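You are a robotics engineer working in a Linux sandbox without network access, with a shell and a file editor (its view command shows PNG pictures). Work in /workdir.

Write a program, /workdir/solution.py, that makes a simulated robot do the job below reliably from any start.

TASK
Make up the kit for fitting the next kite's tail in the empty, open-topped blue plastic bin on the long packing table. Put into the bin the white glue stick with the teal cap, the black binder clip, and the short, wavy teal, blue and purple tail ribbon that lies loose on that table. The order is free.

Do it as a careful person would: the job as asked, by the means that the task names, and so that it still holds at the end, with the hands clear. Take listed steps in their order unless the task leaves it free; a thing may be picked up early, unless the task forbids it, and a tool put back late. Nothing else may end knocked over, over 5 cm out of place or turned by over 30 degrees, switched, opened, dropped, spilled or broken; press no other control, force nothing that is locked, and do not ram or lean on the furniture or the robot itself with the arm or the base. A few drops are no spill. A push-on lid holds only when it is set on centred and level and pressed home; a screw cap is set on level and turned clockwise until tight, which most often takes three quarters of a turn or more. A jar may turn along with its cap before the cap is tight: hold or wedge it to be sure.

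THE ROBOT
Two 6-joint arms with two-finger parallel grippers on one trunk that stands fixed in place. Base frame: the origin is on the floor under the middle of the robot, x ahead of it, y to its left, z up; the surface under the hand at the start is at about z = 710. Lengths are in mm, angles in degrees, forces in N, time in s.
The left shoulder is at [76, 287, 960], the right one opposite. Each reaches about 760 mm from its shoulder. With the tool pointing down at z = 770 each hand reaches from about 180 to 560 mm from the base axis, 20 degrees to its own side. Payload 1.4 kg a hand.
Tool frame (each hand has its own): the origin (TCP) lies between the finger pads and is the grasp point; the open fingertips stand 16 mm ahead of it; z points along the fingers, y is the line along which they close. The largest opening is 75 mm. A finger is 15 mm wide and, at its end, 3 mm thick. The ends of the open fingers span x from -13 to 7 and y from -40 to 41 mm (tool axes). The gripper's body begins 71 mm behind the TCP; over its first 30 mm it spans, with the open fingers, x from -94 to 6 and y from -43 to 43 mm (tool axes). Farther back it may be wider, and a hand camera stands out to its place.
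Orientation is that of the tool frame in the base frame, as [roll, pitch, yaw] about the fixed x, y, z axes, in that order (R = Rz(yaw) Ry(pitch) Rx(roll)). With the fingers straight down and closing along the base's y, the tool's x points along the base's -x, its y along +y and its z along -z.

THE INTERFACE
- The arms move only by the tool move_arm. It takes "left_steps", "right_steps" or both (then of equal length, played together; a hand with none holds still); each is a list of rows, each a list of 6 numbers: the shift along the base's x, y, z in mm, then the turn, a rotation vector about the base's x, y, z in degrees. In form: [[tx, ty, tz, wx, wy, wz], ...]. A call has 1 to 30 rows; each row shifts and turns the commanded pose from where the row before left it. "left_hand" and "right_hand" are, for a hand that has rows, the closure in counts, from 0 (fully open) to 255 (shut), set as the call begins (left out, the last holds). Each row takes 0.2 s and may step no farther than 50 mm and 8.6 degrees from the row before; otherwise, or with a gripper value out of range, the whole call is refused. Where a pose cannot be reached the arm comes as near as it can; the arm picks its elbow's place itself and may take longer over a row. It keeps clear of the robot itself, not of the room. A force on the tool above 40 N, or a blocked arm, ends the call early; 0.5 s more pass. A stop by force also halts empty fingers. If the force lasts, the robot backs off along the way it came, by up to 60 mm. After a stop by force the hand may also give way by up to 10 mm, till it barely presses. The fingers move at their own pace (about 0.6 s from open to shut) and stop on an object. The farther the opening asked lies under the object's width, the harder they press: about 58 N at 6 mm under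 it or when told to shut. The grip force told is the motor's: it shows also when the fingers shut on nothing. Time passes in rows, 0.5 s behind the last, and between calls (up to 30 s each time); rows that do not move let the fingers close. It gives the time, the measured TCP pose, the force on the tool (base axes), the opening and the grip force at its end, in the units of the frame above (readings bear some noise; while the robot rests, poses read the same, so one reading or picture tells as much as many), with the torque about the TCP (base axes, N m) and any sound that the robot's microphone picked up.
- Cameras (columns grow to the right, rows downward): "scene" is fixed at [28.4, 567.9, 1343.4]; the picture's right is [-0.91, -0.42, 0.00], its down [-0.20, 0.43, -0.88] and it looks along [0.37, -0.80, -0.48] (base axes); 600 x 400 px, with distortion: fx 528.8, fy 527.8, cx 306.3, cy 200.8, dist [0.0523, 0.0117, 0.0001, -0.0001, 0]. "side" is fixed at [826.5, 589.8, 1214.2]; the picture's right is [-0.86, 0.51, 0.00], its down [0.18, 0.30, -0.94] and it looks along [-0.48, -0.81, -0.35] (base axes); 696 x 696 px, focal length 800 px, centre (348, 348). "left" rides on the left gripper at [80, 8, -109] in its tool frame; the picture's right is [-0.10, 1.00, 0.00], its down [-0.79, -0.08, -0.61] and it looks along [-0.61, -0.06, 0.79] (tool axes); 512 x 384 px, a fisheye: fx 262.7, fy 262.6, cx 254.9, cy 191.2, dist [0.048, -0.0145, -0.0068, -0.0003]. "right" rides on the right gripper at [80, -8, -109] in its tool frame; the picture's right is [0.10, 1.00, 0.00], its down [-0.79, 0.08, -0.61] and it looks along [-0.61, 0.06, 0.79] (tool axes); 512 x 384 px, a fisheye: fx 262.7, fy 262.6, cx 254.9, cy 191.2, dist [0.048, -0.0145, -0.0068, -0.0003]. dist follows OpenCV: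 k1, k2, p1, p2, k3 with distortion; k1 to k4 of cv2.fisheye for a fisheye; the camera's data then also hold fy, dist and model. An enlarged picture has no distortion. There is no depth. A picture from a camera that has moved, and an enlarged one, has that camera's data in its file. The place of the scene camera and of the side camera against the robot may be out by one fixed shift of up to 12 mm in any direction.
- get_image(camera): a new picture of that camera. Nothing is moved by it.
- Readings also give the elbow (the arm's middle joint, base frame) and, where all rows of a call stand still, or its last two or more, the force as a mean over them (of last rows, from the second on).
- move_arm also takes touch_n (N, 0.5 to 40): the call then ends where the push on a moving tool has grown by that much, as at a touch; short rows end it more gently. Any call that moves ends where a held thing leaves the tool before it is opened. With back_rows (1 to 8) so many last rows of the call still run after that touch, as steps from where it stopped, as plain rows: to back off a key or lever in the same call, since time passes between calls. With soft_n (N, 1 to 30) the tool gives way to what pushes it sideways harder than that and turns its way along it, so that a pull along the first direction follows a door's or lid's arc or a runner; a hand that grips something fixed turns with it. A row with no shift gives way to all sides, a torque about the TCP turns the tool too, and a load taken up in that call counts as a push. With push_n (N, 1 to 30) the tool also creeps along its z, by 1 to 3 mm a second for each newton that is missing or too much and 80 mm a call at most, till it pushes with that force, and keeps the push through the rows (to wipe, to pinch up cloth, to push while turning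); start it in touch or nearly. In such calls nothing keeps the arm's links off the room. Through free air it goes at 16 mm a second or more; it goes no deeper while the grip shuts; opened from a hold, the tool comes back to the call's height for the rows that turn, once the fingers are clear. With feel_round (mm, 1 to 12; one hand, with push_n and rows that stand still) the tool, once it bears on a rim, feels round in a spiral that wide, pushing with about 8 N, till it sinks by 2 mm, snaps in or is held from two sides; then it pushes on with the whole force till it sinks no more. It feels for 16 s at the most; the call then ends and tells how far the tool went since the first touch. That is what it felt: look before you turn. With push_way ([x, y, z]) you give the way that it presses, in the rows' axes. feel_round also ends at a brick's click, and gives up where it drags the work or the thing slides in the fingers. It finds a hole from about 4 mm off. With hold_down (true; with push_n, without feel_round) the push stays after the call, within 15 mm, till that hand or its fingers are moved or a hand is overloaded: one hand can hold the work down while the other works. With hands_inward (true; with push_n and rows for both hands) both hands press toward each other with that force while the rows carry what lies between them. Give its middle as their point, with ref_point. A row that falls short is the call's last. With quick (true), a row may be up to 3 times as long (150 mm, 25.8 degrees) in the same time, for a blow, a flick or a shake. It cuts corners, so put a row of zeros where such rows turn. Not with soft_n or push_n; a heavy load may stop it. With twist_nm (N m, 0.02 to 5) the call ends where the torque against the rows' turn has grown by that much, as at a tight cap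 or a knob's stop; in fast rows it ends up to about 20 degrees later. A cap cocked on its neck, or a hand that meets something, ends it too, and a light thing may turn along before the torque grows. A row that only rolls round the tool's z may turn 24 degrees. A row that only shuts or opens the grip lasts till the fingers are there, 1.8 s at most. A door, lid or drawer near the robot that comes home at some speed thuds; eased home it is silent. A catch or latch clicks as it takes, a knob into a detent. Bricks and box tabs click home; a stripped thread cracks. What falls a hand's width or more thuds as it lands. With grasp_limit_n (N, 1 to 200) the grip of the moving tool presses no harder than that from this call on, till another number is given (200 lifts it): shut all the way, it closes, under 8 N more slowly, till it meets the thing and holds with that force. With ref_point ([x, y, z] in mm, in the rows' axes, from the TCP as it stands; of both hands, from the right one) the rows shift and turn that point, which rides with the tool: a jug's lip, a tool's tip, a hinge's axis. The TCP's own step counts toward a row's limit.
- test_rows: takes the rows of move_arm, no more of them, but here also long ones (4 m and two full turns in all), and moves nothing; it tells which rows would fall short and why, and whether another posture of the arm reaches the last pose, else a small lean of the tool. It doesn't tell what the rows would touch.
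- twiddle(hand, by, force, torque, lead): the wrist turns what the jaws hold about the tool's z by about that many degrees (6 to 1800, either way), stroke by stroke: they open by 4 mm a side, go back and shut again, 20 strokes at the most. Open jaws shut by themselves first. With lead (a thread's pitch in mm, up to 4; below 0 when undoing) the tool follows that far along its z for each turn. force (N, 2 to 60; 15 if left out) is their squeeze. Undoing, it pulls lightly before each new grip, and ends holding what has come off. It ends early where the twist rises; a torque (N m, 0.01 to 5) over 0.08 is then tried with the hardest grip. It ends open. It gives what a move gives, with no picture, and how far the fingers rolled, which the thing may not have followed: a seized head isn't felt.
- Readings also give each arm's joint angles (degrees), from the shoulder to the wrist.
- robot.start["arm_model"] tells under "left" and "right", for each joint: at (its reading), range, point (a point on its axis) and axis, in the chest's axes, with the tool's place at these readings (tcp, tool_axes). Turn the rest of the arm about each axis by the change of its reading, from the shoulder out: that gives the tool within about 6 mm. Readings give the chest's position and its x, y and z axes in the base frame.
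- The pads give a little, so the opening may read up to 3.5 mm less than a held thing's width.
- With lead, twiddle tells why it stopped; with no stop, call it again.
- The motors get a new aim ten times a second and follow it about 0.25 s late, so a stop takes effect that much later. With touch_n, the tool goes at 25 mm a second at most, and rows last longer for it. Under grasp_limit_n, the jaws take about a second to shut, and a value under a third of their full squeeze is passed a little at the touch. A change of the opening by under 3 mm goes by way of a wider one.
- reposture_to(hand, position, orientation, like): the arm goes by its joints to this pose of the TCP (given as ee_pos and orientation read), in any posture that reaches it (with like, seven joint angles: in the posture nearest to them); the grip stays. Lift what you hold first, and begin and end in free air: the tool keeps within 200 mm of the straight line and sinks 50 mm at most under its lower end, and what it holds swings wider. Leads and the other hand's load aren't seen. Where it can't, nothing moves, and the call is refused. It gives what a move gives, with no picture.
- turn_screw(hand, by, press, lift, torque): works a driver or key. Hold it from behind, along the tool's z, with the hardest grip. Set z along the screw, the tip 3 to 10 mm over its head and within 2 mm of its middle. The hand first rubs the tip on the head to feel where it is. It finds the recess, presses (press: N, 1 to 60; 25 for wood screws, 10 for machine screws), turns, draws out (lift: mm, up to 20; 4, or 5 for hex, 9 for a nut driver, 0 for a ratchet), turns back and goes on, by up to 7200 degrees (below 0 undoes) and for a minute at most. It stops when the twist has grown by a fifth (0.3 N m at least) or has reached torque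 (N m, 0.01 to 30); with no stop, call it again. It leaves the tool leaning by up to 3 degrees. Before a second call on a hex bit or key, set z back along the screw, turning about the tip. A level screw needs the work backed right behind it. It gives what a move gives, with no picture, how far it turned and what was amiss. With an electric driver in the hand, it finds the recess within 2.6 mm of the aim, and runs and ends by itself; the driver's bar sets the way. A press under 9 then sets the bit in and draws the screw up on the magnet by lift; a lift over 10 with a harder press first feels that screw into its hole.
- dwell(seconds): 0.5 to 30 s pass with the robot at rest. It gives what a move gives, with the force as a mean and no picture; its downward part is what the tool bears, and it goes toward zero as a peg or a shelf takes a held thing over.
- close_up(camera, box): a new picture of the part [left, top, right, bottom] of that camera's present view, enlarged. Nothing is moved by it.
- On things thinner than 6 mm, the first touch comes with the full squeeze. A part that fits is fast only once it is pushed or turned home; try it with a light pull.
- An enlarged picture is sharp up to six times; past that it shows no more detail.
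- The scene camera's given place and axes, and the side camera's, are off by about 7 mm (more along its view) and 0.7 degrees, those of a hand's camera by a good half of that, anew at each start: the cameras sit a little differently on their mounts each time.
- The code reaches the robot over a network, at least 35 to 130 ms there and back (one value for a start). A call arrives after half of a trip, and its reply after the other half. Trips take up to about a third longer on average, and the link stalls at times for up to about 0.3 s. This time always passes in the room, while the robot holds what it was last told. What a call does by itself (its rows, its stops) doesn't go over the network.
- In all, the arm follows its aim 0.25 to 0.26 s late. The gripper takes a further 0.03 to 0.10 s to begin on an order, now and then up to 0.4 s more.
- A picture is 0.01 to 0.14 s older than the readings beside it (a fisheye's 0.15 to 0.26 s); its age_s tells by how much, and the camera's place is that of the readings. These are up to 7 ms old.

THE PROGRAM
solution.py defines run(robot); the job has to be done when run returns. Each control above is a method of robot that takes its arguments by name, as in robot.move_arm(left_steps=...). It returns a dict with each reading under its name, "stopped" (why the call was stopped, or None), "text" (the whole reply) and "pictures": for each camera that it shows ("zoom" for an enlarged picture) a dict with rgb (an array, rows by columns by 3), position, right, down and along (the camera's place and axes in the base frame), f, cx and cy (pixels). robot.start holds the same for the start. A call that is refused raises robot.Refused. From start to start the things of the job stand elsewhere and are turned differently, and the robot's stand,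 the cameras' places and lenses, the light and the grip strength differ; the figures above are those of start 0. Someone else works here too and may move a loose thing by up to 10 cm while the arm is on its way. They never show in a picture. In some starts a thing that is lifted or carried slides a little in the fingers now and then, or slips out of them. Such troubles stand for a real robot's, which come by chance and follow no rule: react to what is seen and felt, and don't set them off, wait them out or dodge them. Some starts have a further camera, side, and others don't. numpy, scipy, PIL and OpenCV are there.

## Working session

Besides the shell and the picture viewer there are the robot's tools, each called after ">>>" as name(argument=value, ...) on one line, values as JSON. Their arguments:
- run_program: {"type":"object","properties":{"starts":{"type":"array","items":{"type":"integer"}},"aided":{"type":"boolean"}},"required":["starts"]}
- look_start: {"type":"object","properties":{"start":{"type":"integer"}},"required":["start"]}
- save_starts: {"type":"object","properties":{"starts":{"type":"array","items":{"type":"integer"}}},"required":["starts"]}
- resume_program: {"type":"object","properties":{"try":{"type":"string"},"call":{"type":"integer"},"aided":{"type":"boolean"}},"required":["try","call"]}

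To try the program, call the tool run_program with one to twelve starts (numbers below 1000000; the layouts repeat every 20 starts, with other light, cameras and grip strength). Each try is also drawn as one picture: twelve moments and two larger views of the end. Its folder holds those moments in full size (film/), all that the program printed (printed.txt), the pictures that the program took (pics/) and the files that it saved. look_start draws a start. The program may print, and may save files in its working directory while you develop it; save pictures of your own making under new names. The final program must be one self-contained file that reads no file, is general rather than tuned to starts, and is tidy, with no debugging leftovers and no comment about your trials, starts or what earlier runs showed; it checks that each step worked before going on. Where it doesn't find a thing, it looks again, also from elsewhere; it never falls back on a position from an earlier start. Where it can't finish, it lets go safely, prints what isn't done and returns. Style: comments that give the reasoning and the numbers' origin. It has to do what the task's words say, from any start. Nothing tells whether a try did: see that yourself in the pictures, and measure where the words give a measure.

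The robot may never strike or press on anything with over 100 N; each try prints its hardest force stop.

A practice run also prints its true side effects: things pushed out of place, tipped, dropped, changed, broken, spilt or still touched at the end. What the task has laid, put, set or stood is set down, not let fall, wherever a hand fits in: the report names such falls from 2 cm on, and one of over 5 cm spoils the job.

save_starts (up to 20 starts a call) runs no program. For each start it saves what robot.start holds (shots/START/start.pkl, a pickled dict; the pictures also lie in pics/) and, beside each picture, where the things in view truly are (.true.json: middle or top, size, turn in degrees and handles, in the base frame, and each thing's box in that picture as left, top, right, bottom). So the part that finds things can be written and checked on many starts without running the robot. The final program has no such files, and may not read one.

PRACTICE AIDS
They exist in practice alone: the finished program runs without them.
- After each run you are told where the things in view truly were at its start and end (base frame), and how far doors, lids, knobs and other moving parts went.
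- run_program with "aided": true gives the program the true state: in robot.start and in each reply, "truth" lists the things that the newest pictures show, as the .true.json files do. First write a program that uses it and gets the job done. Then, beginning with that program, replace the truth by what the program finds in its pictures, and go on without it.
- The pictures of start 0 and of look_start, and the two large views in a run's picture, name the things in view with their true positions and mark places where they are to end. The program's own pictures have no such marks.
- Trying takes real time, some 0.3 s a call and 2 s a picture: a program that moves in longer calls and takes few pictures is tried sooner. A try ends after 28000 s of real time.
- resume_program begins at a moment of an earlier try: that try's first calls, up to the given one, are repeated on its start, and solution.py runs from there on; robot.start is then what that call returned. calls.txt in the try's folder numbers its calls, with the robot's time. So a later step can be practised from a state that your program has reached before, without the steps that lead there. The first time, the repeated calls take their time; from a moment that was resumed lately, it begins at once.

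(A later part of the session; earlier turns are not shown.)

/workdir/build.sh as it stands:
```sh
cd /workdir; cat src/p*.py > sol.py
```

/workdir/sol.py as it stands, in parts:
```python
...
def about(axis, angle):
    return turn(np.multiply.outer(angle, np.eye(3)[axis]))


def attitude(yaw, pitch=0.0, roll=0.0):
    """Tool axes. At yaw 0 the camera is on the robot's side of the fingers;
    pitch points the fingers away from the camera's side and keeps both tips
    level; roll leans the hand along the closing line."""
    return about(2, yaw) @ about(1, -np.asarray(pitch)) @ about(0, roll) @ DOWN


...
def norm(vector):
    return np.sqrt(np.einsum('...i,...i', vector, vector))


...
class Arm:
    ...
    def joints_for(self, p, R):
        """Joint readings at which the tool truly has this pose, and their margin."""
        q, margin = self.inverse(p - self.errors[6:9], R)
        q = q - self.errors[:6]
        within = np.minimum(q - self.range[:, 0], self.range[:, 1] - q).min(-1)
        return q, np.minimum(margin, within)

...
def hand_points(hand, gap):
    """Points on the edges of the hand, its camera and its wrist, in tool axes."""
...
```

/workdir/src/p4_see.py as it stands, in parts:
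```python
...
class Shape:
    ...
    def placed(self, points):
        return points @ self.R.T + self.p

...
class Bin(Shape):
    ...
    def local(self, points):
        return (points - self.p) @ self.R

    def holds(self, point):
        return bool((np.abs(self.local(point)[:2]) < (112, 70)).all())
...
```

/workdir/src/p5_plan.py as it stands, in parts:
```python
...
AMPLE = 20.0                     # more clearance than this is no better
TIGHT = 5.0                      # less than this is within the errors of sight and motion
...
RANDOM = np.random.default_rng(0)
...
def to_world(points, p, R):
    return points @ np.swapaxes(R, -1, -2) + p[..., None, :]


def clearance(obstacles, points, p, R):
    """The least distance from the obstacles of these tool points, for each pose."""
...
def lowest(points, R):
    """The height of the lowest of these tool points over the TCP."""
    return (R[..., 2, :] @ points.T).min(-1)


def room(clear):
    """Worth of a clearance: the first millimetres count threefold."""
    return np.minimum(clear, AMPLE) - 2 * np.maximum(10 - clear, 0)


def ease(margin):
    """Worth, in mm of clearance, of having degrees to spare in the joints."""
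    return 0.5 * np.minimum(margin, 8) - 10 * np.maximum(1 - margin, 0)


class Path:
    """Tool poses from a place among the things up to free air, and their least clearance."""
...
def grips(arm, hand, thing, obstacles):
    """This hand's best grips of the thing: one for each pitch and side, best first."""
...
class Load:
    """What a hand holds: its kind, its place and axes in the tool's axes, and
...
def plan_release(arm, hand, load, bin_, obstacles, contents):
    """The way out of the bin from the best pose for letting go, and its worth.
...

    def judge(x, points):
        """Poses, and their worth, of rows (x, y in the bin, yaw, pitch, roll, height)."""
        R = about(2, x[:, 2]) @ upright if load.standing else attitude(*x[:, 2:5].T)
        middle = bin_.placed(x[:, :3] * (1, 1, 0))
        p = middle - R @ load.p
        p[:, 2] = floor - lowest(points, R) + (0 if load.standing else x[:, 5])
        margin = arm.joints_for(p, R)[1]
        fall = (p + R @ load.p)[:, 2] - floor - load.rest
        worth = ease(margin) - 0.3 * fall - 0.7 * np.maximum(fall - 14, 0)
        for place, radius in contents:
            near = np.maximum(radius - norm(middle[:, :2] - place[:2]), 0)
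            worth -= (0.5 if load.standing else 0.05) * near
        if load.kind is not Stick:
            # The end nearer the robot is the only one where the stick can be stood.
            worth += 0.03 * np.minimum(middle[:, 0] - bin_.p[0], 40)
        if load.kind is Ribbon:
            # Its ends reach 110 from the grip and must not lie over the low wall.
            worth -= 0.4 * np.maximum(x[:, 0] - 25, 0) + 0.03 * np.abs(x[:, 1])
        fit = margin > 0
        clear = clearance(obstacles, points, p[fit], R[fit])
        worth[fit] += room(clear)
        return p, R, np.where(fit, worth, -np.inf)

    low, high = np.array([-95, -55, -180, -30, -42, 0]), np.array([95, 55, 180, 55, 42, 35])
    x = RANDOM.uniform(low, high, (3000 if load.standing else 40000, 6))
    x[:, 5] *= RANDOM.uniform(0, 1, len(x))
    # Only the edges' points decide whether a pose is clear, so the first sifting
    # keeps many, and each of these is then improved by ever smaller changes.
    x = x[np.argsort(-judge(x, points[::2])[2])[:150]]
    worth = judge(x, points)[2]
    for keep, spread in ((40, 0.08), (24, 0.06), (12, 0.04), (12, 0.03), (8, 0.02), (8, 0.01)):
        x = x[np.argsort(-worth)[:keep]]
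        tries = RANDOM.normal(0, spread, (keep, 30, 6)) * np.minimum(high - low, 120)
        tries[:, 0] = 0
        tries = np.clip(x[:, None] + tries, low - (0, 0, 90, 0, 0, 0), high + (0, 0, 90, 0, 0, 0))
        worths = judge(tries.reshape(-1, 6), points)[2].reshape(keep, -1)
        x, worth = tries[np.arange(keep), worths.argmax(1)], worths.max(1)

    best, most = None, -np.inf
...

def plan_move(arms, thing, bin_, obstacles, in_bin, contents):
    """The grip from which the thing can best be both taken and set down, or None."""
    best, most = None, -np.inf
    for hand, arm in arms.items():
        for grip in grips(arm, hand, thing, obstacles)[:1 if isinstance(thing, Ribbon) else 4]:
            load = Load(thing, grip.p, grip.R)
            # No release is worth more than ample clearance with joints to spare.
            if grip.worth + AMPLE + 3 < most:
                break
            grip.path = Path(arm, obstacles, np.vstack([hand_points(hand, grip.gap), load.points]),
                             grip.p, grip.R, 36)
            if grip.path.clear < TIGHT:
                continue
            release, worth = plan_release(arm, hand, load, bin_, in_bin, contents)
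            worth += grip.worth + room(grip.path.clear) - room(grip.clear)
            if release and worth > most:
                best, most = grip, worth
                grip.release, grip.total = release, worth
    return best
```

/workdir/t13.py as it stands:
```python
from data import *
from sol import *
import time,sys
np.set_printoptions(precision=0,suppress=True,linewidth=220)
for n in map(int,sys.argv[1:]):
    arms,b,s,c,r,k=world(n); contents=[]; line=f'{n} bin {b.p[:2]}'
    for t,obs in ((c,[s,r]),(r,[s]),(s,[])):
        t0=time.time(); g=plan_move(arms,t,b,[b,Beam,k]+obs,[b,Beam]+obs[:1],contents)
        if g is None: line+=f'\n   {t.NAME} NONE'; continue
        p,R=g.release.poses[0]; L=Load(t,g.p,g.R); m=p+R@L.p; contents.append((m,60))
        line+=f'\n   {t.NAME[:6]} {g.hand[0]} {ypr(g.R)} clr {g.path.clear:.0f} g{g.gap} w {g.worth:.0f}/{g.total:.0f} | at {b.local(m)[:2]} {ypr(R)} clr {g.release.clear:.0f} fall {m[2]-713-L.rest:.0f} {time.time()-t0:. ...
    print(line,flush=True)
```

```bash
cd /workdir; python - <<'E'
s=open('src/p5_plan.py').read()
a=s.index("    def judge(x, points)"); b=s.index("    worth = judge(x, points)[2]")
s=s[:a]+'''    def poses(x):
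        """Tool poses of rows (x, y in the bin, yaw, pitch, roll, height over the floor)."""
        R = about(2, x[:, 2]) @ upright if load.standing else attitude(*x[:, 2:5].T)
        p = bin_.placed(x[:, :3] * (1, 1, 0)) - R @ load.p
        p[:, 2] = floor - lowest(points, R) + (0 if load.standing else x[:, 5])
        return p, R

    def judge(x, points):
        p, R = poses(x)
        middle, margin = p + R @ load.p, arm.joints_for(p, R)[1]
        # A fall counts from 20 on, so 14 is the most to plan for without need.
        fall = np.maximum(middle[:, 2] - floor - load.rest, 0)
        worth = ease(margin) - 0.3 * fall - 0.7 * np.maximum(fall - 14, 0)
        for place, radius in contents:
            near = np.maximum(radius - norm(middle[:, :2] - place[:2]), 0)
            worth -= (0.5 if load.standing else 0.05) * near
        if load.kind is not Stick:
            # Keep the end nearer the robot free: the stick can't be stood at the other.
            worth += 0.03 * np.minimum(middle[:, 0] - bin_.p[0], 40)
        if load.kind is Ribbon:
            # Its ends reach 110 from the grip and must not lie over the low wall.
            worth -= 0.4 * np.maximum(x[:, 0] - 25, 0) + 0.03 * np.abs(x[:, 1])
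        return p, R, worth + room(clearance(obstacles, points, p, R))

    # Sift poses within reach, which are few if the bin stands far off, and then
    # improve the best of them by ever smaller changes.
    low, high = np.array([-95, -55, -180, -30, -42, 0]), np.array([95, 55, 180, 55, 42, 35])
    x, wanted = np.zeros((0, 6)), 1000 if load.standing else 6000
    for _ in range(8):
        if len(x) < wanted:
            drawn = RANDOM.uniform(low, high, (3 * wanted, 6))
            x = np.vstack([x, drawn[arm.joints_for(*poses(drawn))[1] > 0]])[:wanted]
    if len(x) < 40:
        return None, -np.inf
    x = x[np.argsort(-judge(x, points[::2])[2])[:200]]
'''+s[b:]
s=s.replace("((40, 0.08), (24, 0.06), (12, 0.04), (12, 0.03), (8, 0.02), (8, 0.01))","((40, 0.08), (30, 0.06), (20, 0.05), (12, 0.04), (12, 0.03), (8, 0.02), (8, 0.01))")
s=s.replace("    return points @ np.swapaxes(R, -1, -2) + p[..., None, :]","    return np.float32(points) @ np.float32(np.swapaxes(R, -1, -2)) + np.float32(p)[..., None, :]")
a=s.index("def plan_move")
s=s[:a]+'''def plan_move(arms, thing, bin_, obstacles, in_bin, contents):
    """The grip from which the thing can best be both taken and set down, or None."""
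    best, most = None, -np.inf
    for hand, arm in arms.items():
        solved = 0
        for grip in grips(arm, hand, thing, obstacles)[:8]:
            # No release is worth more than ample clearance with joints to spare.
            if solved >= 3 or grip.worth + AMPLE + 3 < most:
                break
            load = Load(thing, grip.p, grip.R)
            points = np.vstack([hand_points(hand, grip.gap), load.points])
            grip.path = Path(arm, obstacles, points, grip.p, grip.R, 36)
            if grip.path.clear < TIGHT:
                continue
            release, worth = plan_release(arm, hand, load, bin_, in_bin, contents)
            worth += grip.worth + room(grip.path.clear) - room(grip.clear)
            if worth > most:
                best, most = grip, worth
                grip.release, grip.total = release, worth
            # How the ribbon was taken makes no difference to laying it down.
            solved += 3 if load.kind is Ribbon else 0 if load.standing else 1
    return best

'''
open('src/p5_plan.py','w').write(s)
s=open('src/p4_see.py').read()
s=s.replace("        return (points - self.p) @ self.R\n\n    def holds","        return (points - np.float32(self.p)) @ np.float32(self.R)\n\n    def holds")
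open('src/p4_see.py','w').write(s)
E
sh build.sh; OMP_NUM_THREADS=1 python t13.py 104 113 104 >o1.txt & OMP_NUM_THREADS=1 python t13.py 117 115 112; wait; cat o1.txt
```

```text
117 bin [661. -57.]
   binder r [-82  10   0] clr 26 g56 w 24/34 | at [ -1. -37.] [ 97   5 -29] clr 12 fall 15 14s
   ribbon r [50 45  0] clr 23 g44 w 21/31 | at [-6. 48.] [-83  -5  28] clr 12 fall 12 6s
   glue s r [-50  35   0] clr 69 g62 w 24/47 | at [-44.   2.] [ 4 35  0] clr 20 fall 0 15s
115 bin [651. -67.]
   binder r [ 5 38  8] clr 11 g56 w 7/19 | at [74. 17.] [ 7 55 14] clr 11 fall 12 8s
   ribbon r [65  0  0] clr 20 g44 w 21/36 | at [ -7. -45.] [ 96  -2 -25] clr 14 fall 5 5s
   glue s r [-60  28   0] clr 72 g62 w 24/48 | at [-45.   5.] [13 28  0] clr 20 fall 0 4s
112 bin [599.  -9.]
   binder l [-146    0    8] clr 9 g56 w 1/16 | at [-6. 41.] [-87   3  24] clr 14 fall 9 6s
   ribbon r [66  0  0] clr 20 g44 w 21/39 | at [ -7. -45.] [ 94  -1 -21] clr 16 fall 4 3s
   glue s r [60 28  0] clr 38 g62 w 24/48 | at [-50.  -3.] [ 1 28  0] clr 20 fall 0 6s
104 bin [665. -22.]
   binder r [-11   0   0] clr 20 g47 w 20/20 | at [  7. -26.] [ 97  12 -34] clr 11 fall 25 16s
   ribbon r [-72   0   0] clr 22 g44 w 19/18 | at [ 18. -34.] [ 97   3 -39] clr 14 fall 25 5s
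   glue s r [-50  35   0] clr 95 g62 w 24/43 | at [-49.  -7.] [ 1 35  0] clr 15 fall 0 15s
113 bin [651. -25.]
   binder r [90 20  0] clr 24 g56 w 21/30 | at [  7. -35.] [107   8 -31] clr 10 fall 16 13s
   ribbon r [-82 -20   0] clr 24 g44 w 16/25 | at [ 11. -43.] [103   1 -33] clr 13 fall 15 5s
   glue s r [-50  35   0] clr 89 g62 w 24/48 | at [-41.   1.] [13 35  0] clr 22 fall 0 6s
104 bin [665. -22.]
   binder r [-11  10   0] clr 20 g47 w 20/21 | at [ -4. -27.] [ 91  13 -32] clr 10 fall 21 16s
   ribbon r [-72   0   0] clr 22 g44 w 19/16 | at [ 1. -8.] [ 99  22 -30] clr 11 fall 25 5s
   glue s r [-50  35   0] clr 95 g62 w 24/37 | at [-56.   4.] [ 1 35  0] clr 10 fall 0 12s
```

```bash
cd /workdir && ls && cat build.sh && wc -l src/*.py && cat src/p0_head.py src/p1_geometry.py src/p2_hand.py
```

```text
__pycache__
binwire.py
build.sh
cal_0_100.pkl
cal_0_104.pkl
cal_0_108.pkl
cal_0_114.pkl
cal_1_100.pkl
cal_1_110.pkl
camlib.py
data.py
det_100.pkl
det_110.pkl
exp.py
feas.py
feas2.py
fitmodel.py
geo.py
kin.py
lag.py
mont.py
o1.txt
o2.txt
par.sh
pics
runs
sfm.py
shots
sol.py
solution.py
src
start0
summ.py
t1.py
t10.py
t11.py
t12.py
t13.py
t14.py
t2.py
t3.py
t4.py
t5.py
t6.py
t7.py
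t8.py
t9.py
tile.py
view
cd /workdir; cat src/p*.py > sol.py
   16 src/p0_head.py
  226 src/p1_geometry.py
   66 src/p2_hand.py
  136 src/p3_calib.py
  397 src/p4_see.py
  247 src/p5_plan.py
 1088 total
"""Put the binder clip, the tail ribbon and the glue stick into the blue bin.

The motors' readings are off by degrees, so the hand cameras first survey the
table and calibrate both arms from their own pictures. Each thing is then found
by fitting its shape to the pictures, looked at again from close by, picked up,
carried along a path checked against a model of the hand, and set down on the
bin's floor. The stick goes last because, standing in the bin, it would be in
the hand's way. Lengths are in mm, angles in degrees, forces in N.
"""
from itertools import combinations, product

import cv2
import numpy as np
from scipy.optimize import minimize
from scipy.spatial.transform import Rotation


# ------------------------------------------------------------------ geometry

TABLE = 710.0                       # height of the table top, from the task
DOWN = np.diag([-1.0, 1.0, -1.0])   # fingers straight down, closing along y
UP = np.array([0.0, 0.0, 1.0])
HANDS = ('right', 'left')
SIDE = {'left': 1, 'right': -1}
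OPEN = 75.0                         # widest opening
TIP = 16.0                          # fingertips ahead of the TCP


def turn(vector):
    """Rotation matrices of rotation vectors in degrees, of any leading shape."""
    vector = np.radians(np.asarray(vector, float))
    flat = Rotation.from_rotvec(vector.reshape(-1, 3)).as_matrix()
    return flat.reshape(vector.shape[:-1] + (3, 3))


def turn_between(R_from, R_to):
    return Rotation.from_matrix(R_to @ R_from.T).as_rotvec(degrees=True)


def about(axis, angle):
    return turn(np.multiply.outer(angle, np.eye(3)[axis]))


def attitude(yaw, pitch=0.0, roll=0.0):
    """Tool axes. At yaw 0 the camera is on the robot's side of the fingers;
    pitch points the fingers away from the camera's side and keeps both tips
    level; roll leans the hand along the closing line."""
    return about(2, yaw) @ about(1, -np.asarray(pitch)) @ about(0, roll) @ DOWN


def heading(yaw):
    return np.array([np.cos(np.radians(yaw)), np.sin(np.radians(yaw)), 0.0])


def bearing(vector):
    return np.degrees(np.arctan2(vector[..., 1], vector[..., 0]))


def norm(vector):
    return np.sqrt(np.einsum('...i,...i', vector, vector))


def unit(vector):
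    return vector / (norm(vector)[..., None] + 1e-12)


def apply(R, vector):
    return np.einsum('...ij,...j->...i', R, vector)


def squared_up(R):
    """The nearest true rotation to axes that were given rounded."""
    u, _, v = np.linalg.svd(R)
    return u @ v


def read_pose(reply, hand):
    angles = reply[hand + '_orientation']
    return (np.array(reply[hand + '_ee_pos'], float),
            Rotation.from_euler('xyz', angles, degrees=True).as_matrix())


class Arm:
    """Kinematics of one arm, and the errors between its read and true poses."""

    def __init__(self, start, hand):
        model = start['arm_model'][hand]
        real = [i for i, axis in enumerate(model['axis']) if norm(axis) > 0.5]
        chest = np.array(start['chest axes']).T
        origin = np.array(start['chest position'])
        self.at = np.array(model['at'])[real]
        self.range = np.array(model['range'])[real]
        self.points = np.array(model['point'])[real] @ chest.T + origin
        self.axes = unit(np.array(model['axis'])[real] @ chest.T)
        self.tcp = chest @ model['tcp'] + origin
        self.tool = squared_up(chest @ np.array(model['tool_axes']).T)

        # The link lengths are taken from a posture with the upper arm upright,
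        # the forearm ahead and the tool pointing down.
        p, R, joints, axes = self.chain(np.array([0.0, 0, 90, 90, 90, 0]))
        self.signs = np.sign([axes[0][2], axes[4][0], axes[5][2]])
        self.base = joints[0][:2]
        self.shoulder = np.array([joints[1][0] - joints[0][0], joints[1][2]])
        self.upper = norm((joints[2] - joints[1])[[0, 2]])
        ahead, up = (joints[3] - joints[2])[[0, 2]]
        self.fore = np.hypot(ahead, up)
        self.crank = np.degrees(np.arctan2(ahead, up))
        wrist = np.array([joints[5][0], joints[5][1], joints[4][2]])
        self.link = joints[3][2] - wrist[2]
        self.wrist_to_tcp = R.T @ (p - wrist)

        # Joint offsets (6), shift of the base (3), shift and turn of the
        # camera on its mount (3 + 3). calibrate() fills them in.
        self.errors = np.zeros(15)
        picture = start['pictures'][hand]
        p, R = read_pose(start, hand)
        axes = np.array([picture['right'], picture['down'], picture['along']]).T
        self.mount = R.T @ (picture['position'] - p), R.T @ squared_up(axes)

    def chain(self, q):
        R, shift, joints, axes = np.eye(3), np.zeros(3), [], []
        for i, (point, axis) in enumerate(zip(self.points, self.axes)):
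            joints.append(apply(R, point) + shift)
            axes.append(apply(R, axis))
            step = turn(np.multiply.outer(q[..., i] - self.at[i], axis))
            shift = apply(R, point - apply(step, point)) + shift
            R = R @ step
        return apply(R, self.tcp) + shift, R @ self.tool, joints, axes

    def forward(self, q):
        return self.chain(q)[:2]

    def inverse(self, p, R):
        """Elbow-up joint angles, and the degrees left to the nearest limit."""
        wrist = p - R @ self.wrist_to_tcp
        out = wrist[..., :2] - self.base
        swing = np.arctan2(out[..., 1], out[..., 0])
        local = about(2, -np.degrees(swing)) @ R
        x, z = local[..., 0], local[..., 2]
        lean = np.arctan2(z[..., 0], -z[..., 2])
        side = np.arcsin(np.clip(z[..., 1], -1, 1))
        ahead = x[..., 0] * np.cos(lean) + x[..., 2] * np.sin(lean)
        along = x[..., 0] * np.sin(lean) - x[..., 2] * np.cos(lean)
        spin = np.arctan2(along * np.sin(side) - x[..., 1] * np.cos(side), -ahead)
        u = norm(out) - self.link * np.sin(lean) - self.shoulder[0]
        v = wrist[..., 2] + self.link * np.cos(lean) - self.shoulder[1]
        span = np.hypot(u, v)
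        cosine = (span ** 2 - self.upper ** 2 - self.fore ** 2) / (2 * self.upper * self.fore)
        bend = np.arccos(np.clip(cosine, -1, 1))
        lift = np.degrees(np.arctan2(u, v) - np.arctan2(
            self.fore * np.sin(bend), self.upper + self.fore * np.cos(bend)))
        elbow = np.degrees(bend) - self.crank + 90
        q = np.stack([self.signs[0] * np.degrees(swing), lift, elbow,
                      180 - np.degrees(lean) - lift - elbow,
                      90 + self.signs[1] * np.degrees(side),
                      self.signs[2] * np.degrees(spin)], -1)
        margin = np.minimum(q - self.range[:, 0], self.range[:, 1] - q).min(-1)
        # Within 15 degrees of straight the elbow leaves no reach for corrections.
        straight = np.where(cosine < 1, np.degrees(bend), self.upper + self.fore - span)
        return q, np.minimum(margin, straight - 15)

    def true_pose(self, q, errors=None):
        errors = self.errors if errors is None else errors
        p, R = self.forward(q + errors[:6])
        return p + errors[6:9], R

    def joints_for(self, p, R):
        """Joint readings at which the tool truly has this pose, and their margin."""
        q, margin = self.inverse(p - self.errors[6:9], R)
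        q = q - self.errors[:6]
        within = np.minimum(q - self.range[:, 0], self.range[:, 1] - q).min(-1)
        return q, np.minimum(margin, within)

    def camera_on_tool(self, errors=None):
        errors = self.errors if errors is None else errors
        offset, axes = self.mount
        return offset + axes @ errors[9:12], turn(errors[12:15]) @ axes

    def camera_pose(self, q, errors=None):
        p, R = self.true_pose(q, errors)
        offset, axes = self.camera_on_tool(errors)
        return p + R @ offset, R @ axes


class View:
    """A picture of a hand's fisheye camera with the joint readings beside it."""

    def __init__(self, arm, hand, picture, reply):
        self.arm, self.hand = arm, hand
        self.rgb = np.asarray(picture['rgb'], np.uint8)
        self.focal = np.array([picture['f'], picture['fy']])
        self.centre = np.array([picture['cx'], picture['cy']])
        self.dist = picture['dist']
        self.q = arm.inverse(*read_pose(reply, hand))[0]
        self.gap = reply[hand + '_finger_gap']
        self.evidence = {}
        self.place()

    def place(self):
        self.position, self.axes = self.arm.camera_pose(self.q)

    def stretch(self, angle):
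        k, a = self.dist, angle * angle
        return 1 + a * (k[0] + a * (k[1] + a * (k[2] + a * k[3])))

    def pixels(self, local):
        """Pixels of points given in the camera's own axes."""
        aside = np.hypot(local[..., 0], local[..., 1]) + 1e-6
        angle = np.arctan2(aside, local[..., 2])
        # The lens's polynomial folds back beyond the picture's corners.
        radius = np.where(angle < 1.25, angle * self.stretch(angle), 5.0)
        return local[..., :2] * (radius / aside)[..., None] * self.focal + self.centre

    def project(self, points):
        return self.pixels((points - self.position) @ self.axes)

    def local_rays(self, pixels):
        plane = (pixels - self.centre) / self.focal
        angle = radius = norm(plane)
        for _ in range(6):
            angle = radius / self.stretch(angle)
        return np.concatenate([unit(plane) * np.sin(angle)[..., None],
                               np.cos(angle)[..., None]], -1)

    def rays(self, pixels):
        return self.local_rays(pixels) @ self.axes.T

    def on_level(self, pixels, height):
        rays = self.rays(pixels)
        reach = (height - self.position[2]) / np.minimum(rays[..., 2], -1e-3)
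        return self.position + rays * reach[..., None]

    def sample(self, image, points):
        """An image of this view, resampled at a 2-D array of points."""
        at = self.project(points).astype(np.float32)
        return cv2.remap(image, at[..., 0], at[..., 1], cv2.INTER_LINEAR)


def level_grid(x_range, y_range, height, step):
    x, y = np.meshgrid(np.arange(*x_range, step), np.arange(*y_range, step), indexing='ij')
    return np.stack([x, y, np.full(x.shape, height)], -1).astype(float)


# ---------------------------------------------------------------- hand model

# A finger as sections from its tip to its root, measured in the cameras'
# pictures: tool z, x of its slanted back edge, its thickness outside the pad.
FINGER = ((16, -7, 3), (-11, -32, 9), (-39, -58, 19), (-52, -77, 25), (-57, -94, 25),
          (-71, -94, 25))
FINGER_FRONT = 6.0


def outline(corners, step=9.0):
    """Points along a closed chain of corners."""
    corners = np.array(corners, float)
    return np.vstack([np.linspace(a, b, int(norm(b - a) / step) + 1, endpoint=False)
                      for a, b in zip(corners, np.roll(corners, -1, axis=0))])


def ring(radius, height, count=12):
    angle = np.linspace(0, 2 * np.pi, count, endpoint=False)
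    return np.stack([radius * np.cos(angle), radius * np.sin(angle), np.full(count, height)], -1)


def disc(radius):
    return cv2.getStructuringElement(cv2.MORPH_ELLIPSE, (2 * radius + 1, 2 * radius + 1))


def hand_points(hand, gap):
    """Points on the edges of the hand, its camera and its wrist, in tool axes."""
    parts = []
    for side in (-1, 1):
        back = [(x, side * (gap / 2 + out), z) for z, x, out in FINGER]
        front = [(FINGER_FRONT, y, z) for _, y, z in back[::-1]]
        parts += [outline(back + front),
                  np.linspace((-94, side * gap / 2, -57), (-94, side * (gap / 2 + 25), -57), 3)]
    # The rail that the fingers run on, from the task's figures.
    parts += [outline([(-94, -44, z), (6, -44, z), (6, 44, z), (-94, 44, z)], 12)
              for z in (-72, -88)]
    # The finger motor, then the wrist's two motors, all about the roll axis.
    parts += [ring(radius, z, 10) + (-44, 0, 0)
              for radius, z in ((30, -105), (30, -125), (36, -145), (44, -170), (44, -200))]
    parts.append(np.linspace((-88, -15, -110), (-88, 15, -110), 3))
    # The camera's rod and housing stand a little to one side.
    side = SIDE[hand]
    parts += [np.linspace((-15, side * y, -117), (78, side * y, -117), 14) for y in (3, 13)]
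    parts += [outline([(74, side * y, -120), (93, side * y, -104), (109, side * y, -124),
                       (90, side * y, -139)], 13) for y in (-3, 21)]
    return np.vstack(parts)


def free_of_hand(view, margin):
    """Mask of the pixels that the view's own hand and the lens's rim leave free."""
    parts = [outline([(6, -44, -71), (6, 44, -71), (-94, 44, -71), (-94, -44, -71)]),
             outline([(6, -44, -71), (6, 44, -71), (6, 44, -110), (6, -44, -110)])]
    for side, sections in product((-1, 1), zip(FINGER, FINGER[1:])):
        parts.append(np.array([(x, side * (view.gap / 2 + out), z) for z, back, thick in sections
                               for x in (back, FINGER_FRONT) for out in (0, thick)], float))
    offset, axes = view.arm.camera_on_tool()
    mask = np.zeros(view.rgb.shape[:2], np.uint8)
    for part in parts:
        corners = view.pixels((part - offset) @ axes)
        cv2.fillConvexPoly(mask, cv2.convexHull(corners.round().astype(np.int32)), 1)
    mask = 1 - cv2.dilate(mask, disc(margin))
    rows, columns = np.indices(mask.shape)
    mask[np.hypot(columns - view.centre[0], rows - view.centre[1]) > 280] = 0
    return mask
```

```bash
cd /workdir && cat src/p3_calib.py src/p5_plan.py
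```

```text
# --------------------------------------------------------------- calibration

# Expected sizes of Arm.errors. The task gives 2 to 6 degrees and some mm at the
# hand, and for its camera about 4 mm, more along the view, and 0.4 degrees.
ERROR_SIZES = np.array([2, 2, 2, 3, 3, 3, 3, 3, 3, 2, 2, 6, 0.3, 0.3, 0.3])
# What one posture may differ from that by sag and play: mm, then degrees.
PLAY = np.array([1.0, 1.0, 1.0, 0.25, 0.25, 0.25])
# The corner of a fingertip that stands out farthest in the hand's camera:
# tool x, distance outside the pad, tool z.
TIP_CORNER = (5.3, 2.0, 16.0)


def fingertips(views):
    """Pixels of the two open fingertips. The fingers are the only thing that
    stays grey while the colourful table passes behind them."""
    stack = np.array([view.rgb for view in views], np.float32)
    colour = np.percentile(stack.max(-1) - stack.min(-1), 80, axis=0)
    view, tips = views[0], []
    offset, axes = view.arm.camera_on_tool()
    for side in (-1, 1):
        corner = np.array(TIP_CORNER) * [1, side, 1] + [0, side * view.gap / 2, 0]
        u, v = view.pixels((corner - offset) @ axes).astype(int)
        left, top = u - 35, v - 30
        window = cv2.resize(colour[top:v + 50, left:u + 35], None, fx=4, fy=4,
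                            interpolation=cv2.INTER_LINEAR)
        grey, ground = np.percentile(window, 10), np.median(window[:160])
        finger = (window < grey + 0.35 * (ground - grey)).astype(np.uint8)
        finger = cv2.morphologyEx(finger, cv2.MORPH_OPEN, disc(5))
        _, labels = cv2.connectedComponents(finger)
        rows, columns = np.nonzero(labels == np.bincount(labels[-1], finger[-1]).argmax())
        end = rows < rows.min() + 8
        found = (np.array([columns[end].mean(), rows.min()]) + 0.5) / 4 - 0.5
        tips.append((corner, found + [left, top]))
    return tips


def table_features(view):
    """SIFT features of the picture laid flat on the table, where all views look alike."""
    step = 1.25
    grid = level_grid((170, 850), (-450, 500), TABLE, step)
    grey = cv2.cvtColor(view.rgb, cv2.COLOR_RGB2GRAY)
    flat, usable = cv2.split(view.sample(cv2.merge([grey, free_of_hand(view, 16)]), grid))
    usable[norm(grid - view.position) > 700] = 0
    # The low threshold takes in the wood's faint grain.
    sift = cv2.SIFT_create(nfeatures=1800, contrastThreshold=0.008, edgeThreshold=15)
    keys, marks = sift.detectAndCompute(flat, usable)
    if len(keys) < 20:
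        return None
    places = grid[0, 0] + step * np.array([(key.pt[1], key.pt[0], 0) for key in keys])
    return places, unit(places - view.position) @ view.axes, np.sqrt(marks / marks.sum(1)[:, None])


def matched_rays(views):
    """For every feature seen twice: the two views' numbers and their local rays."""
    features = [table_features(view) for view in views]
    matches = []
    for i, j in combinations([k for k, f in enumerate(features) if f], 2):
        (places_i, rays_i, marks_i), (places_j, rays_j, marks_j) = features[i], features[j]
        cost = 2 - 2 * marks_i @ marks_j.T
        # Two uncalibrated views disagree by up to 90 mm on the table.
        for axis in (0, 1):
            cost[np.abs(np.subtract.outer(places_i[:, axis], places_j[:, axis])) > 90] = 4
        best = cost.argmin(1)
        first, second = np.partition(cost, 1, axis=1)[:, :2].T
        mutual = cost.argmin(0)[best] == np.arange(len(best))
        good = np.nonzero(mutual & (first < 0.6 * second) & (first < 0.3))[0]
        if len(good) < 12:
            continue
        _, inliers = cv2.findHomography(places_i[good, :2], places_j[best[good], :2],
                                        cv2.RANSAC, 3.0)
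        if inliers is not None and inliers.sum() >= 10:
            good = good[inliers[:, 0] > 0]
            matches.append((np.full(len(good), i), np.full(len(good), j),
                            rays_i[good], rays_j[best[good]]))
    return [np.concatenate(column) for column in zip(*matches)]


def calibrate(arms, views):
    """Fit both arms' errors so that the views agree with each other, with the
    table's height and with the fingertips. Returns the median miss in pixels
    and the number of matches of each hand."""
    own = {hand: [k for k, view in enumerate(views) if view.hand == hand] for hand in HANDS}
    tips = {hand: fingertips([views[k] for k in own[hand]]) for hand in HANDS}
    matches = matched_rays(views)
    if not matches:
        return np.inf, dict.fromkeys(HANDS, 0)
    first, second, rays_1, rays_2 = matches
    q = np.array([view.q for view in views])
    focal = views[0].focal[0]
    sizes = np.concatenate([ERROR_SIZES, ERROR_SIZES, np.tile(PLAY, len(views))])

    def misses(x):
        """Pixels by which rays fail to meet, and to meet on the table; the
        height at which they meet; pixels by which the fingertips are off."""
        places, axes, at_tips = np.zeros((len(views), 3)), np.zeros((len(views), 3, 3)), []
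        for hand, errors in zip(HANDS, x[:30].reshape(2, 15)):
            places[own[hand]], axes[own[hand]] = arms[hand].camera_pose(q[own[hand]], errors)
            offset, mount = arms[hand].camera_on_tool(errors)
            at_tips += [views[own[hand][0]].pixels((corner - offset) @ mount) - seen
                        for corner, seen in tips[hand]]
        play = x[30:].reshape(-1, 6)
        places, axes = places + play[:, :3], turn(play[:, 3:]) @ axes
        a, b = apply(axes[first], rays_1), apply(axes[second], rays_2)
        base = places[second] - places[first]
        normal = unit(np.cross(base, a))
        across = np.cross(normal, b)
        spot = a * ((TABLE - places[first, 2]) / a[:, 2])[:, None] - base
        reach = (base * across).sum(1) / ((a * across).sum(1) + 1e-9)
        return ((normal * b).sum(1) * focal, (unit(spot) * across).sum(1) * focal,
                places[first, 2] + reach * a[:, 2], np.concatenate(at_tips))

    def residuals(x):
        apart, off_table, _, at_tips = misses(x)
        return np.concatenate([apart, off_table, at_tips, x / sizes])

    x = np.concatenate([arms[hand].errors for hand in HANDS] + [np.zeros(6 * len(views))])
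    # The table's height counts only once the rays meet, and only for features
    # near it: the rolled kites lie 20 to 40 mm higher and would tilt the fit.
    for scale, band in ((20, 0), (8, 0), (3, 0), (1, 0), (1, 12), (1, 8), (0.7, 5), (0.5, 5)):
        apart, off_table, heights, at_tips = misses(x)
        on_table = np.abs(heights - TABLE) < band
        weights = np.concatenate([
            0.5 / np.hypot(1, apart / scale),
            0.5 / np.hypot(1, off_table / (scale + band / 4)) * on_table,
            1.0 / np.hypot(1, at_tips / (3 * scale)), np.ones(len(x))])
        now = residuals(x)
        slopes = np.array([residuals(x + 1e-3 * e) - now for e in np.eye(len(x))]).T / 1e-3
        x = x - np.linalg.lstsq(slopes * weights[:, None], now * weights, rcond=None)[0]
    for hand, errors in zip(HANDS, x[:30].reshape(2, 15)):
        arms[hand].errors = errors
    for view in views:
        view.place()
    counts = {hand: int(np.isin([first, second], own[hand]).any(0).sum()) for hand in HANDS}
    return np.median(np.abs(misses(x)[0])), counts


# ------------------------------------------------------------------ planning

SAFE = TABLE + Bin.HEIGHT + 25   # nothing on the table, nor the robot's beam, is this high
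AMPLE = 20.0                     # more clearance than this is no better
TIGHT = 5.0                      # less than this is within the errors of sight and motion
HANGS = 60.0                     # how far the held ribbon may hang below the fingertips
RANDOM = np.random.default_rng(0)


class Beam:
    """The beam that the arms stand on, as their own cameras show it."""

    @staticmethod
    def distance(points):
        return norm(np.maximum(np.abs(points - (50, 0, 810)) - (125, 470, 38), 0))


def to_world(points, p, R):
    return np.float32(points) @ np.float32(np.swapaxes(R, -1, -2)) + np.float32(p)[..., None, :]


def clearance(obstacles, points, p, R):
    """The least distance from the obstacles of these tool points, for each pose."""
    world = to_world(points, p, R)
    # The fingers may come down to the table; the rest of the hand may not.
    least = (world[..., points[:, 2] < -45, 2] - TABLE).min(-1)
    for obstacle in obstacles:
        least = np.minimum(least, obstacle.distance(world).min(-1))
    return least


def lowest(points, R):
    """The height of the lowest of these tool points over the TCP."""
    return (R[..., 2, :] @ points.T).min(-1)


def room(clear):
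    """Worth of a clearance: the first millimetres count threefold."""
    return np.minimum(clear, AMPLE) - 2 * np.maximum(10 - clear, 0)


def ease(margin):
    """Worth, in mm of clearance, of having degrees to spare in the joints."""
    return 0.5 * np.minimum(margin, 8) - 10 * np.maximum(1 - margin, 0)


class Path:
    """Tool poses from a place among the things up to free air, and their least clearance."""

    def __init__(self, arm, obstacles, points, p, R, straight=0.0, top=SAFE):
        """Climb 12 mm at a time, swerving and leaning to keep clear and within
        reach; but straight up for the first stretch, between the open fingers."""
        self.poses = [(p, R)]
        self.clear = float(clearance(obstacles, points, p, R))
        foot, last = p[2], np.zeros(6)
        while p[2] + lowest(points, R) < top and len(self.poses) < 30:
            steps = np.vstack([np.zeros(6), last, RANDOM.uniform(-1, 1, (120, 6))])
            steps *= RANDOM.uniform(0.3, 1, (len(steps), 1)) if len(self.poses) % 2 else 1
            if p[2] - foot < straight:
                steps = steps[:1]
            places = p + steps[:, :3] * (7, 7, 0) + 12 * UP
            axes = turn(steps[:, 3:] * 3.5) @ R
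            margin = arm.joints_for(places, axes)[1]
            clear = clearance(obstacles, points, places, axes)
            # A look one step further up steers round what overhangs the hand.
            ahead = clearance(obstacles, points, places + 12 * UP, axes)
            worth = (np.minimum(clear, AMPLE) + 0.5 * np.minimum(ahead, AMPLE) + ease(margin)
                     - 0.5 * norm(steps))
            best = worth.argmax()
            p, R, last = places[best], axes[best], steps[best]
            self.poses.append((p, R))
            self.clear = min(self.clear, clear[best] if margin[best] > 0 else -1)


class Grip:
    """A way to take a thing: the hand, its pose, its opening, and the way up from there."""

    def __init__(self, hand, p, R, gap, worth, clear):
        self.hand, self.p, self.R, self.gap = hand, p, R, gap
        self.worth, self.clear = worth, clear
        self.path = None


def grip_choices(thing):
    """The point between the pads that is to meet the thing, the openings to come
    with, and rows of (x, y, yaw, dislike) that say where to close and along what."""
    if isinstance(thing, Ribbon):
        # The fingertips go down on either side of the band, best where it arches.
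        rows = []
        for hue in (195, 205, 213, 220, 228, 240, 260, 290):
            cells = thing.cells[np.abs(thing.hues - hue) < 4 + 0.1 * max(hue - 225, 0)]
            if len(cells) > 5:
                point, way, plain = thing.crossing(np.median(cells, axis=0))
                dislike = 2.5 * np.log1p(abs(hue - Ribbon.MIDDLE_HUE) / 6) + max(6 - 10 * plain, 0)
                rows += [(*point[:2], way + flip + skew, dislike + 0.15 * abs(skew))
                         for flip in (0, 180) for skew in (-15, 0, 15)]
        return (0, 0, TIP), (44,), rows
    if isinstance(thing, Clip):
        # Its ends are its only parallel faces; the jaws square it up from a small skew.
        return (-1, 0, 11), (56, 47), [
            (*thing.p[:2], bearing(thing.R[:, 0]) + flip + skew, 0.03 * skew ** 2)
            for flip in (0, 180) for skew in (-20, -14, -7, 0, 7, 14, 20)]
    if thing.upright:
        return (-2, 0, 4), (62, 48), [(*thing.p[:2], yaw, 0) for yaw in range(-180, 180, 10)]
    axis = thing.R[:, 2]
    return (-3, 0, 6), (50, 38), [
        (*(thing.p + along * axis)[:2], bearing(axis) + flip + skew, 0.1 * abs(along) + 0.02 * skew ** 2)
        for flip in (0, 180) for along in (-25, 0, 25) for skew in (-20, -10, 0, 10, 20)]


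def grips(arm, hand, thing, obstacles):
    """This hand's best grips of the thing: one for each pitch and side, best first."""
    contact, gaps, rows = grip_choices(thing)
    standing = isinstance(thing, Stick) and thing.upright
    # Beyond these pitches the camera, or the fingers' root, would meet the table.
    pitches = (0, 10, 20, 28, 35, 42, 50) if standing else (-28, -20, -10, 0, 10, 20, 30, 38, 45)
    rolls = (0,) if standing or isinstance(thing, Ribbon) else (-8, 0, 8)
    found = {}
    for gap, pitch, roll in product(gaps, pitches, rolls if rows else ()):
        x, y, yaw, dislike = np.array(rows).T
        R, points = attitude(yaw, pitch, roll), hand_points(hand, gap)
        p = np.stack([x, y, 0 * x], -1) - R @ contact
        dislike = dislike + 0.2 * (gaps[0] - gap) + 0.5 * abs(roll)
        if standing:
            # By the cap, 20 under its top: deep enough to slide a little.
            p[:, 2] += thing.p[2] + Stick.HALF - 20
        else:
            # The tips graze the table for the ribbon and just clear it otherwise.
            p[:, 2] = (TABLE + (0 if isinstance(thing, Ribbon) else 2)
                       - lowest(points[points[:, 2] > 0], R))
            dislike += 0.08 * abs(pitch - 5)
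        margin = arm.joints_for(p, R)[1]
        clear = np.min([clearance(obstacles, points, p + rise * UP, R) for rise in (0, 20, 40)], 0)
        worth = room(clear) + ease(margin) - dislike
        for k in np.nonzero((margin > 1) & (clear > TIGHT))[0]:
            kind = pitch, standing or np.cos(np.radians(yaw[k] - yaw[0])) > 0
            if kind not in found or worth[k] > found[kind].worth:
                found[kind] = Grip(hand, p[k], R[k], gap, worth[k], clear[k])
    return sorted(found.values(), key=lambda grip: -grip.worth)


class Load:
    """What a hand holds: its kind, its place and axes in the tool's axes, and
    the opening that lets it go."""

    def __init__(self, thing, p, R):
        self.kind = type(thing)
        if self.kind is Ribbon:
            self.p, self.R, self.points = np.array([0, 0, TIP]), np.eye(3), np.zeros((0, 3))
            # It hangs from the tips and lies on the floor before they reach it.
            self.standing, self.rest, self.release = False, 8.0, 20.0
        else:
            self.p, self.R = (thing.p - p) @ R, R.T @ thing.R
            self.points = (thing.placed(thing.POINTS) - p) @ R
            self.standing = self.kind is Stick and thing.upright
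            self.rest = (Clip.REST if self.kind is Clip else
                         Stick.HALF if self.standing else Stick.RADIUS)
            self.release = 44.0 if self.kind is Clip else 42.0 if self.standing else 36.0


def plan_release(arm, hand, load, bin_, obstacles, contents):
    """The way out of the bin from the best pose for letting go, and its worth.
    contents are the places of what already lies there."""
    fingers = hand_points(hand, load.release)
    points = np.vstack([fingers, load.points])
    floor = TABLE + Bin.FLOOR
    upright = Rotation.align_vectors([UP], [load.R[:, 2]])[0].as_matrix()

    def poses(x):
        """Tool poses of rows (x, y in the bin, yaw, pitch, roll, height over the floor)."""
        R = about(2, x[:, 2]) @ upright if load.standing else attitude(*x[:, 2:5].T)
        p = bin_.placed(x[:, :3] * (1, 1, 0)) - R @ load.p
        p[:, 2] = floor - lowest(points, R) + (0 if load.standing else x[:, 5])
        return p, R

    def judge(x, points):
        p, R = poses(x)
        middle, margin = p + R @ load.p, arm.joints_for(p, R)[1]
        # A fall counts from 20 on, so 14 is the most to plan for without need.
        fall = np.maximum(middle[:, 2] - floor - load.rest, 0)
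        worth = ease(margin) - 0.3 * fall - 0.7 * np.maximum(fall - 14, 0)
        for place, radius in contents:
            near = np.maximum(radius - norm(middle[:, :2] - place[:2]), 0)
            worth -= (0.5 if load.standing else 0.05) * near
        if load.kind is not Stick:
            # Keep the end nearer the robot free: the stick can't be stood at the other.
            worth += 0.03 * np.minimum(middle[:, 0] - bin_.p[0], 40)
        if load.kind is Ribbon:
            # Its ends reach 110 from the grip and must not lie over the low wall.
            worth -= 0.4 * np.maximum(x[:, 0] - 25, 0) + 0.03 * np.abs(x[:, 1])
        return p, R, worth + room(clearance(obstacles, points, p, R))

    # Sift poses within reach, which are few if the bin stands far off, and then
    # improve the best of them by ever smaller changes.
    low, high = np.array([-95, -55, -180, -30, -42, 0]), np.array([95, 55, 180, 55, 42, 35])
    x, wanted = np.zeros((0, 6)), 1000 if load.standing else 6000
    for _ in range(8):
        if len(x) < wanted:
            drawn = RANDOM.uniform(low, high, (3 * wanted, 6))
            x = np.vstack([x, drawn[arm.joints_for(*poses(drawn))[1] > 0]])[:wanted]
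    if len(x) < 40:
        return None, -np.inf
    x = x[np.argsort(-judge(x, points[::2])[2])[:200]]
    worth = judge(x, points)[2]
    for keep, spread in ((40, 0.08), (30, 0.06), (20, 0.05), (12, 0.04), (12, 0.03), (8, 0.02), (8, 0.01)):
        x = x[np.argsort(-worth)[:keep]]
        tries = RANDOM.normal(0, spread, (keep, 30, 6)) * np.minimum(high - low, 120)
        tries[:, 0] = 0
        tries = np.clip(x[:, None] + tries, low - (0, 0, 90, 0, 0, 0), high + (0, 0, 90, 0, 0, 0))
        worths = judge(tries.reshape(-1, 6), points)[2].reshape(keep, -1)
        x, worth = tries[np.arange(keep), worths.argmax(1)], worths.max(1)

    best, most = None, -np.inf
    top = SAFE + (HANGS if load.kind is Ribbon else 0)
    for p, R, worth in sorted(zip(*judge(x, points)), key=lambda pose: -pose[2]):
        if worth > most:
            path = Path(arm, obstacles, points, p, R, 30 if load.standing else 0, top)
            worth += room(path.clear) - room(clearance(obstacles, points, p, R))
            if path.clear > TIGHT and worth > most:
                best, most = path, worth
    return best, most


def plan_move(arms, thing, bin_, obstacles, in_bin, contents):
    """The grip from which the thing can best be both taken and set down, or None."""
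    best, most = None, -np.inf
    for hand, arm in arms.items():
        solved = 0
        for grip in grips(arm, hand, thing, obstacles)[:8]:
            # No release is worth more than ample clearance with joints to spare.
            if solved >= 3 or grip.worth + AMPLE + 3 < most:
                break
            load = Load(thing, grip.p, grip.R)
            points = np.vstack([hand_points(hand, grip.gap), load.points])
            grip.path = Path(arm, obstacles, points, grip.p, grip.R, 36)
            if grip.path.clear < TIGHT:
                continue
            release, worth = plan_release(arm, hand, load, bin_, in_bin, contents)
            worth += grip.worth + room(grip.path.clear) - room(grip.clear)
            if worth > most:
                best, most = grip, worth
                grip.release, grip.total = release, worth
            # How the ribbon was taken makes no difference to laying it down.
            solved += 3 if load.kind is Ribbon else 0 if load.standing else 1
    return best
```

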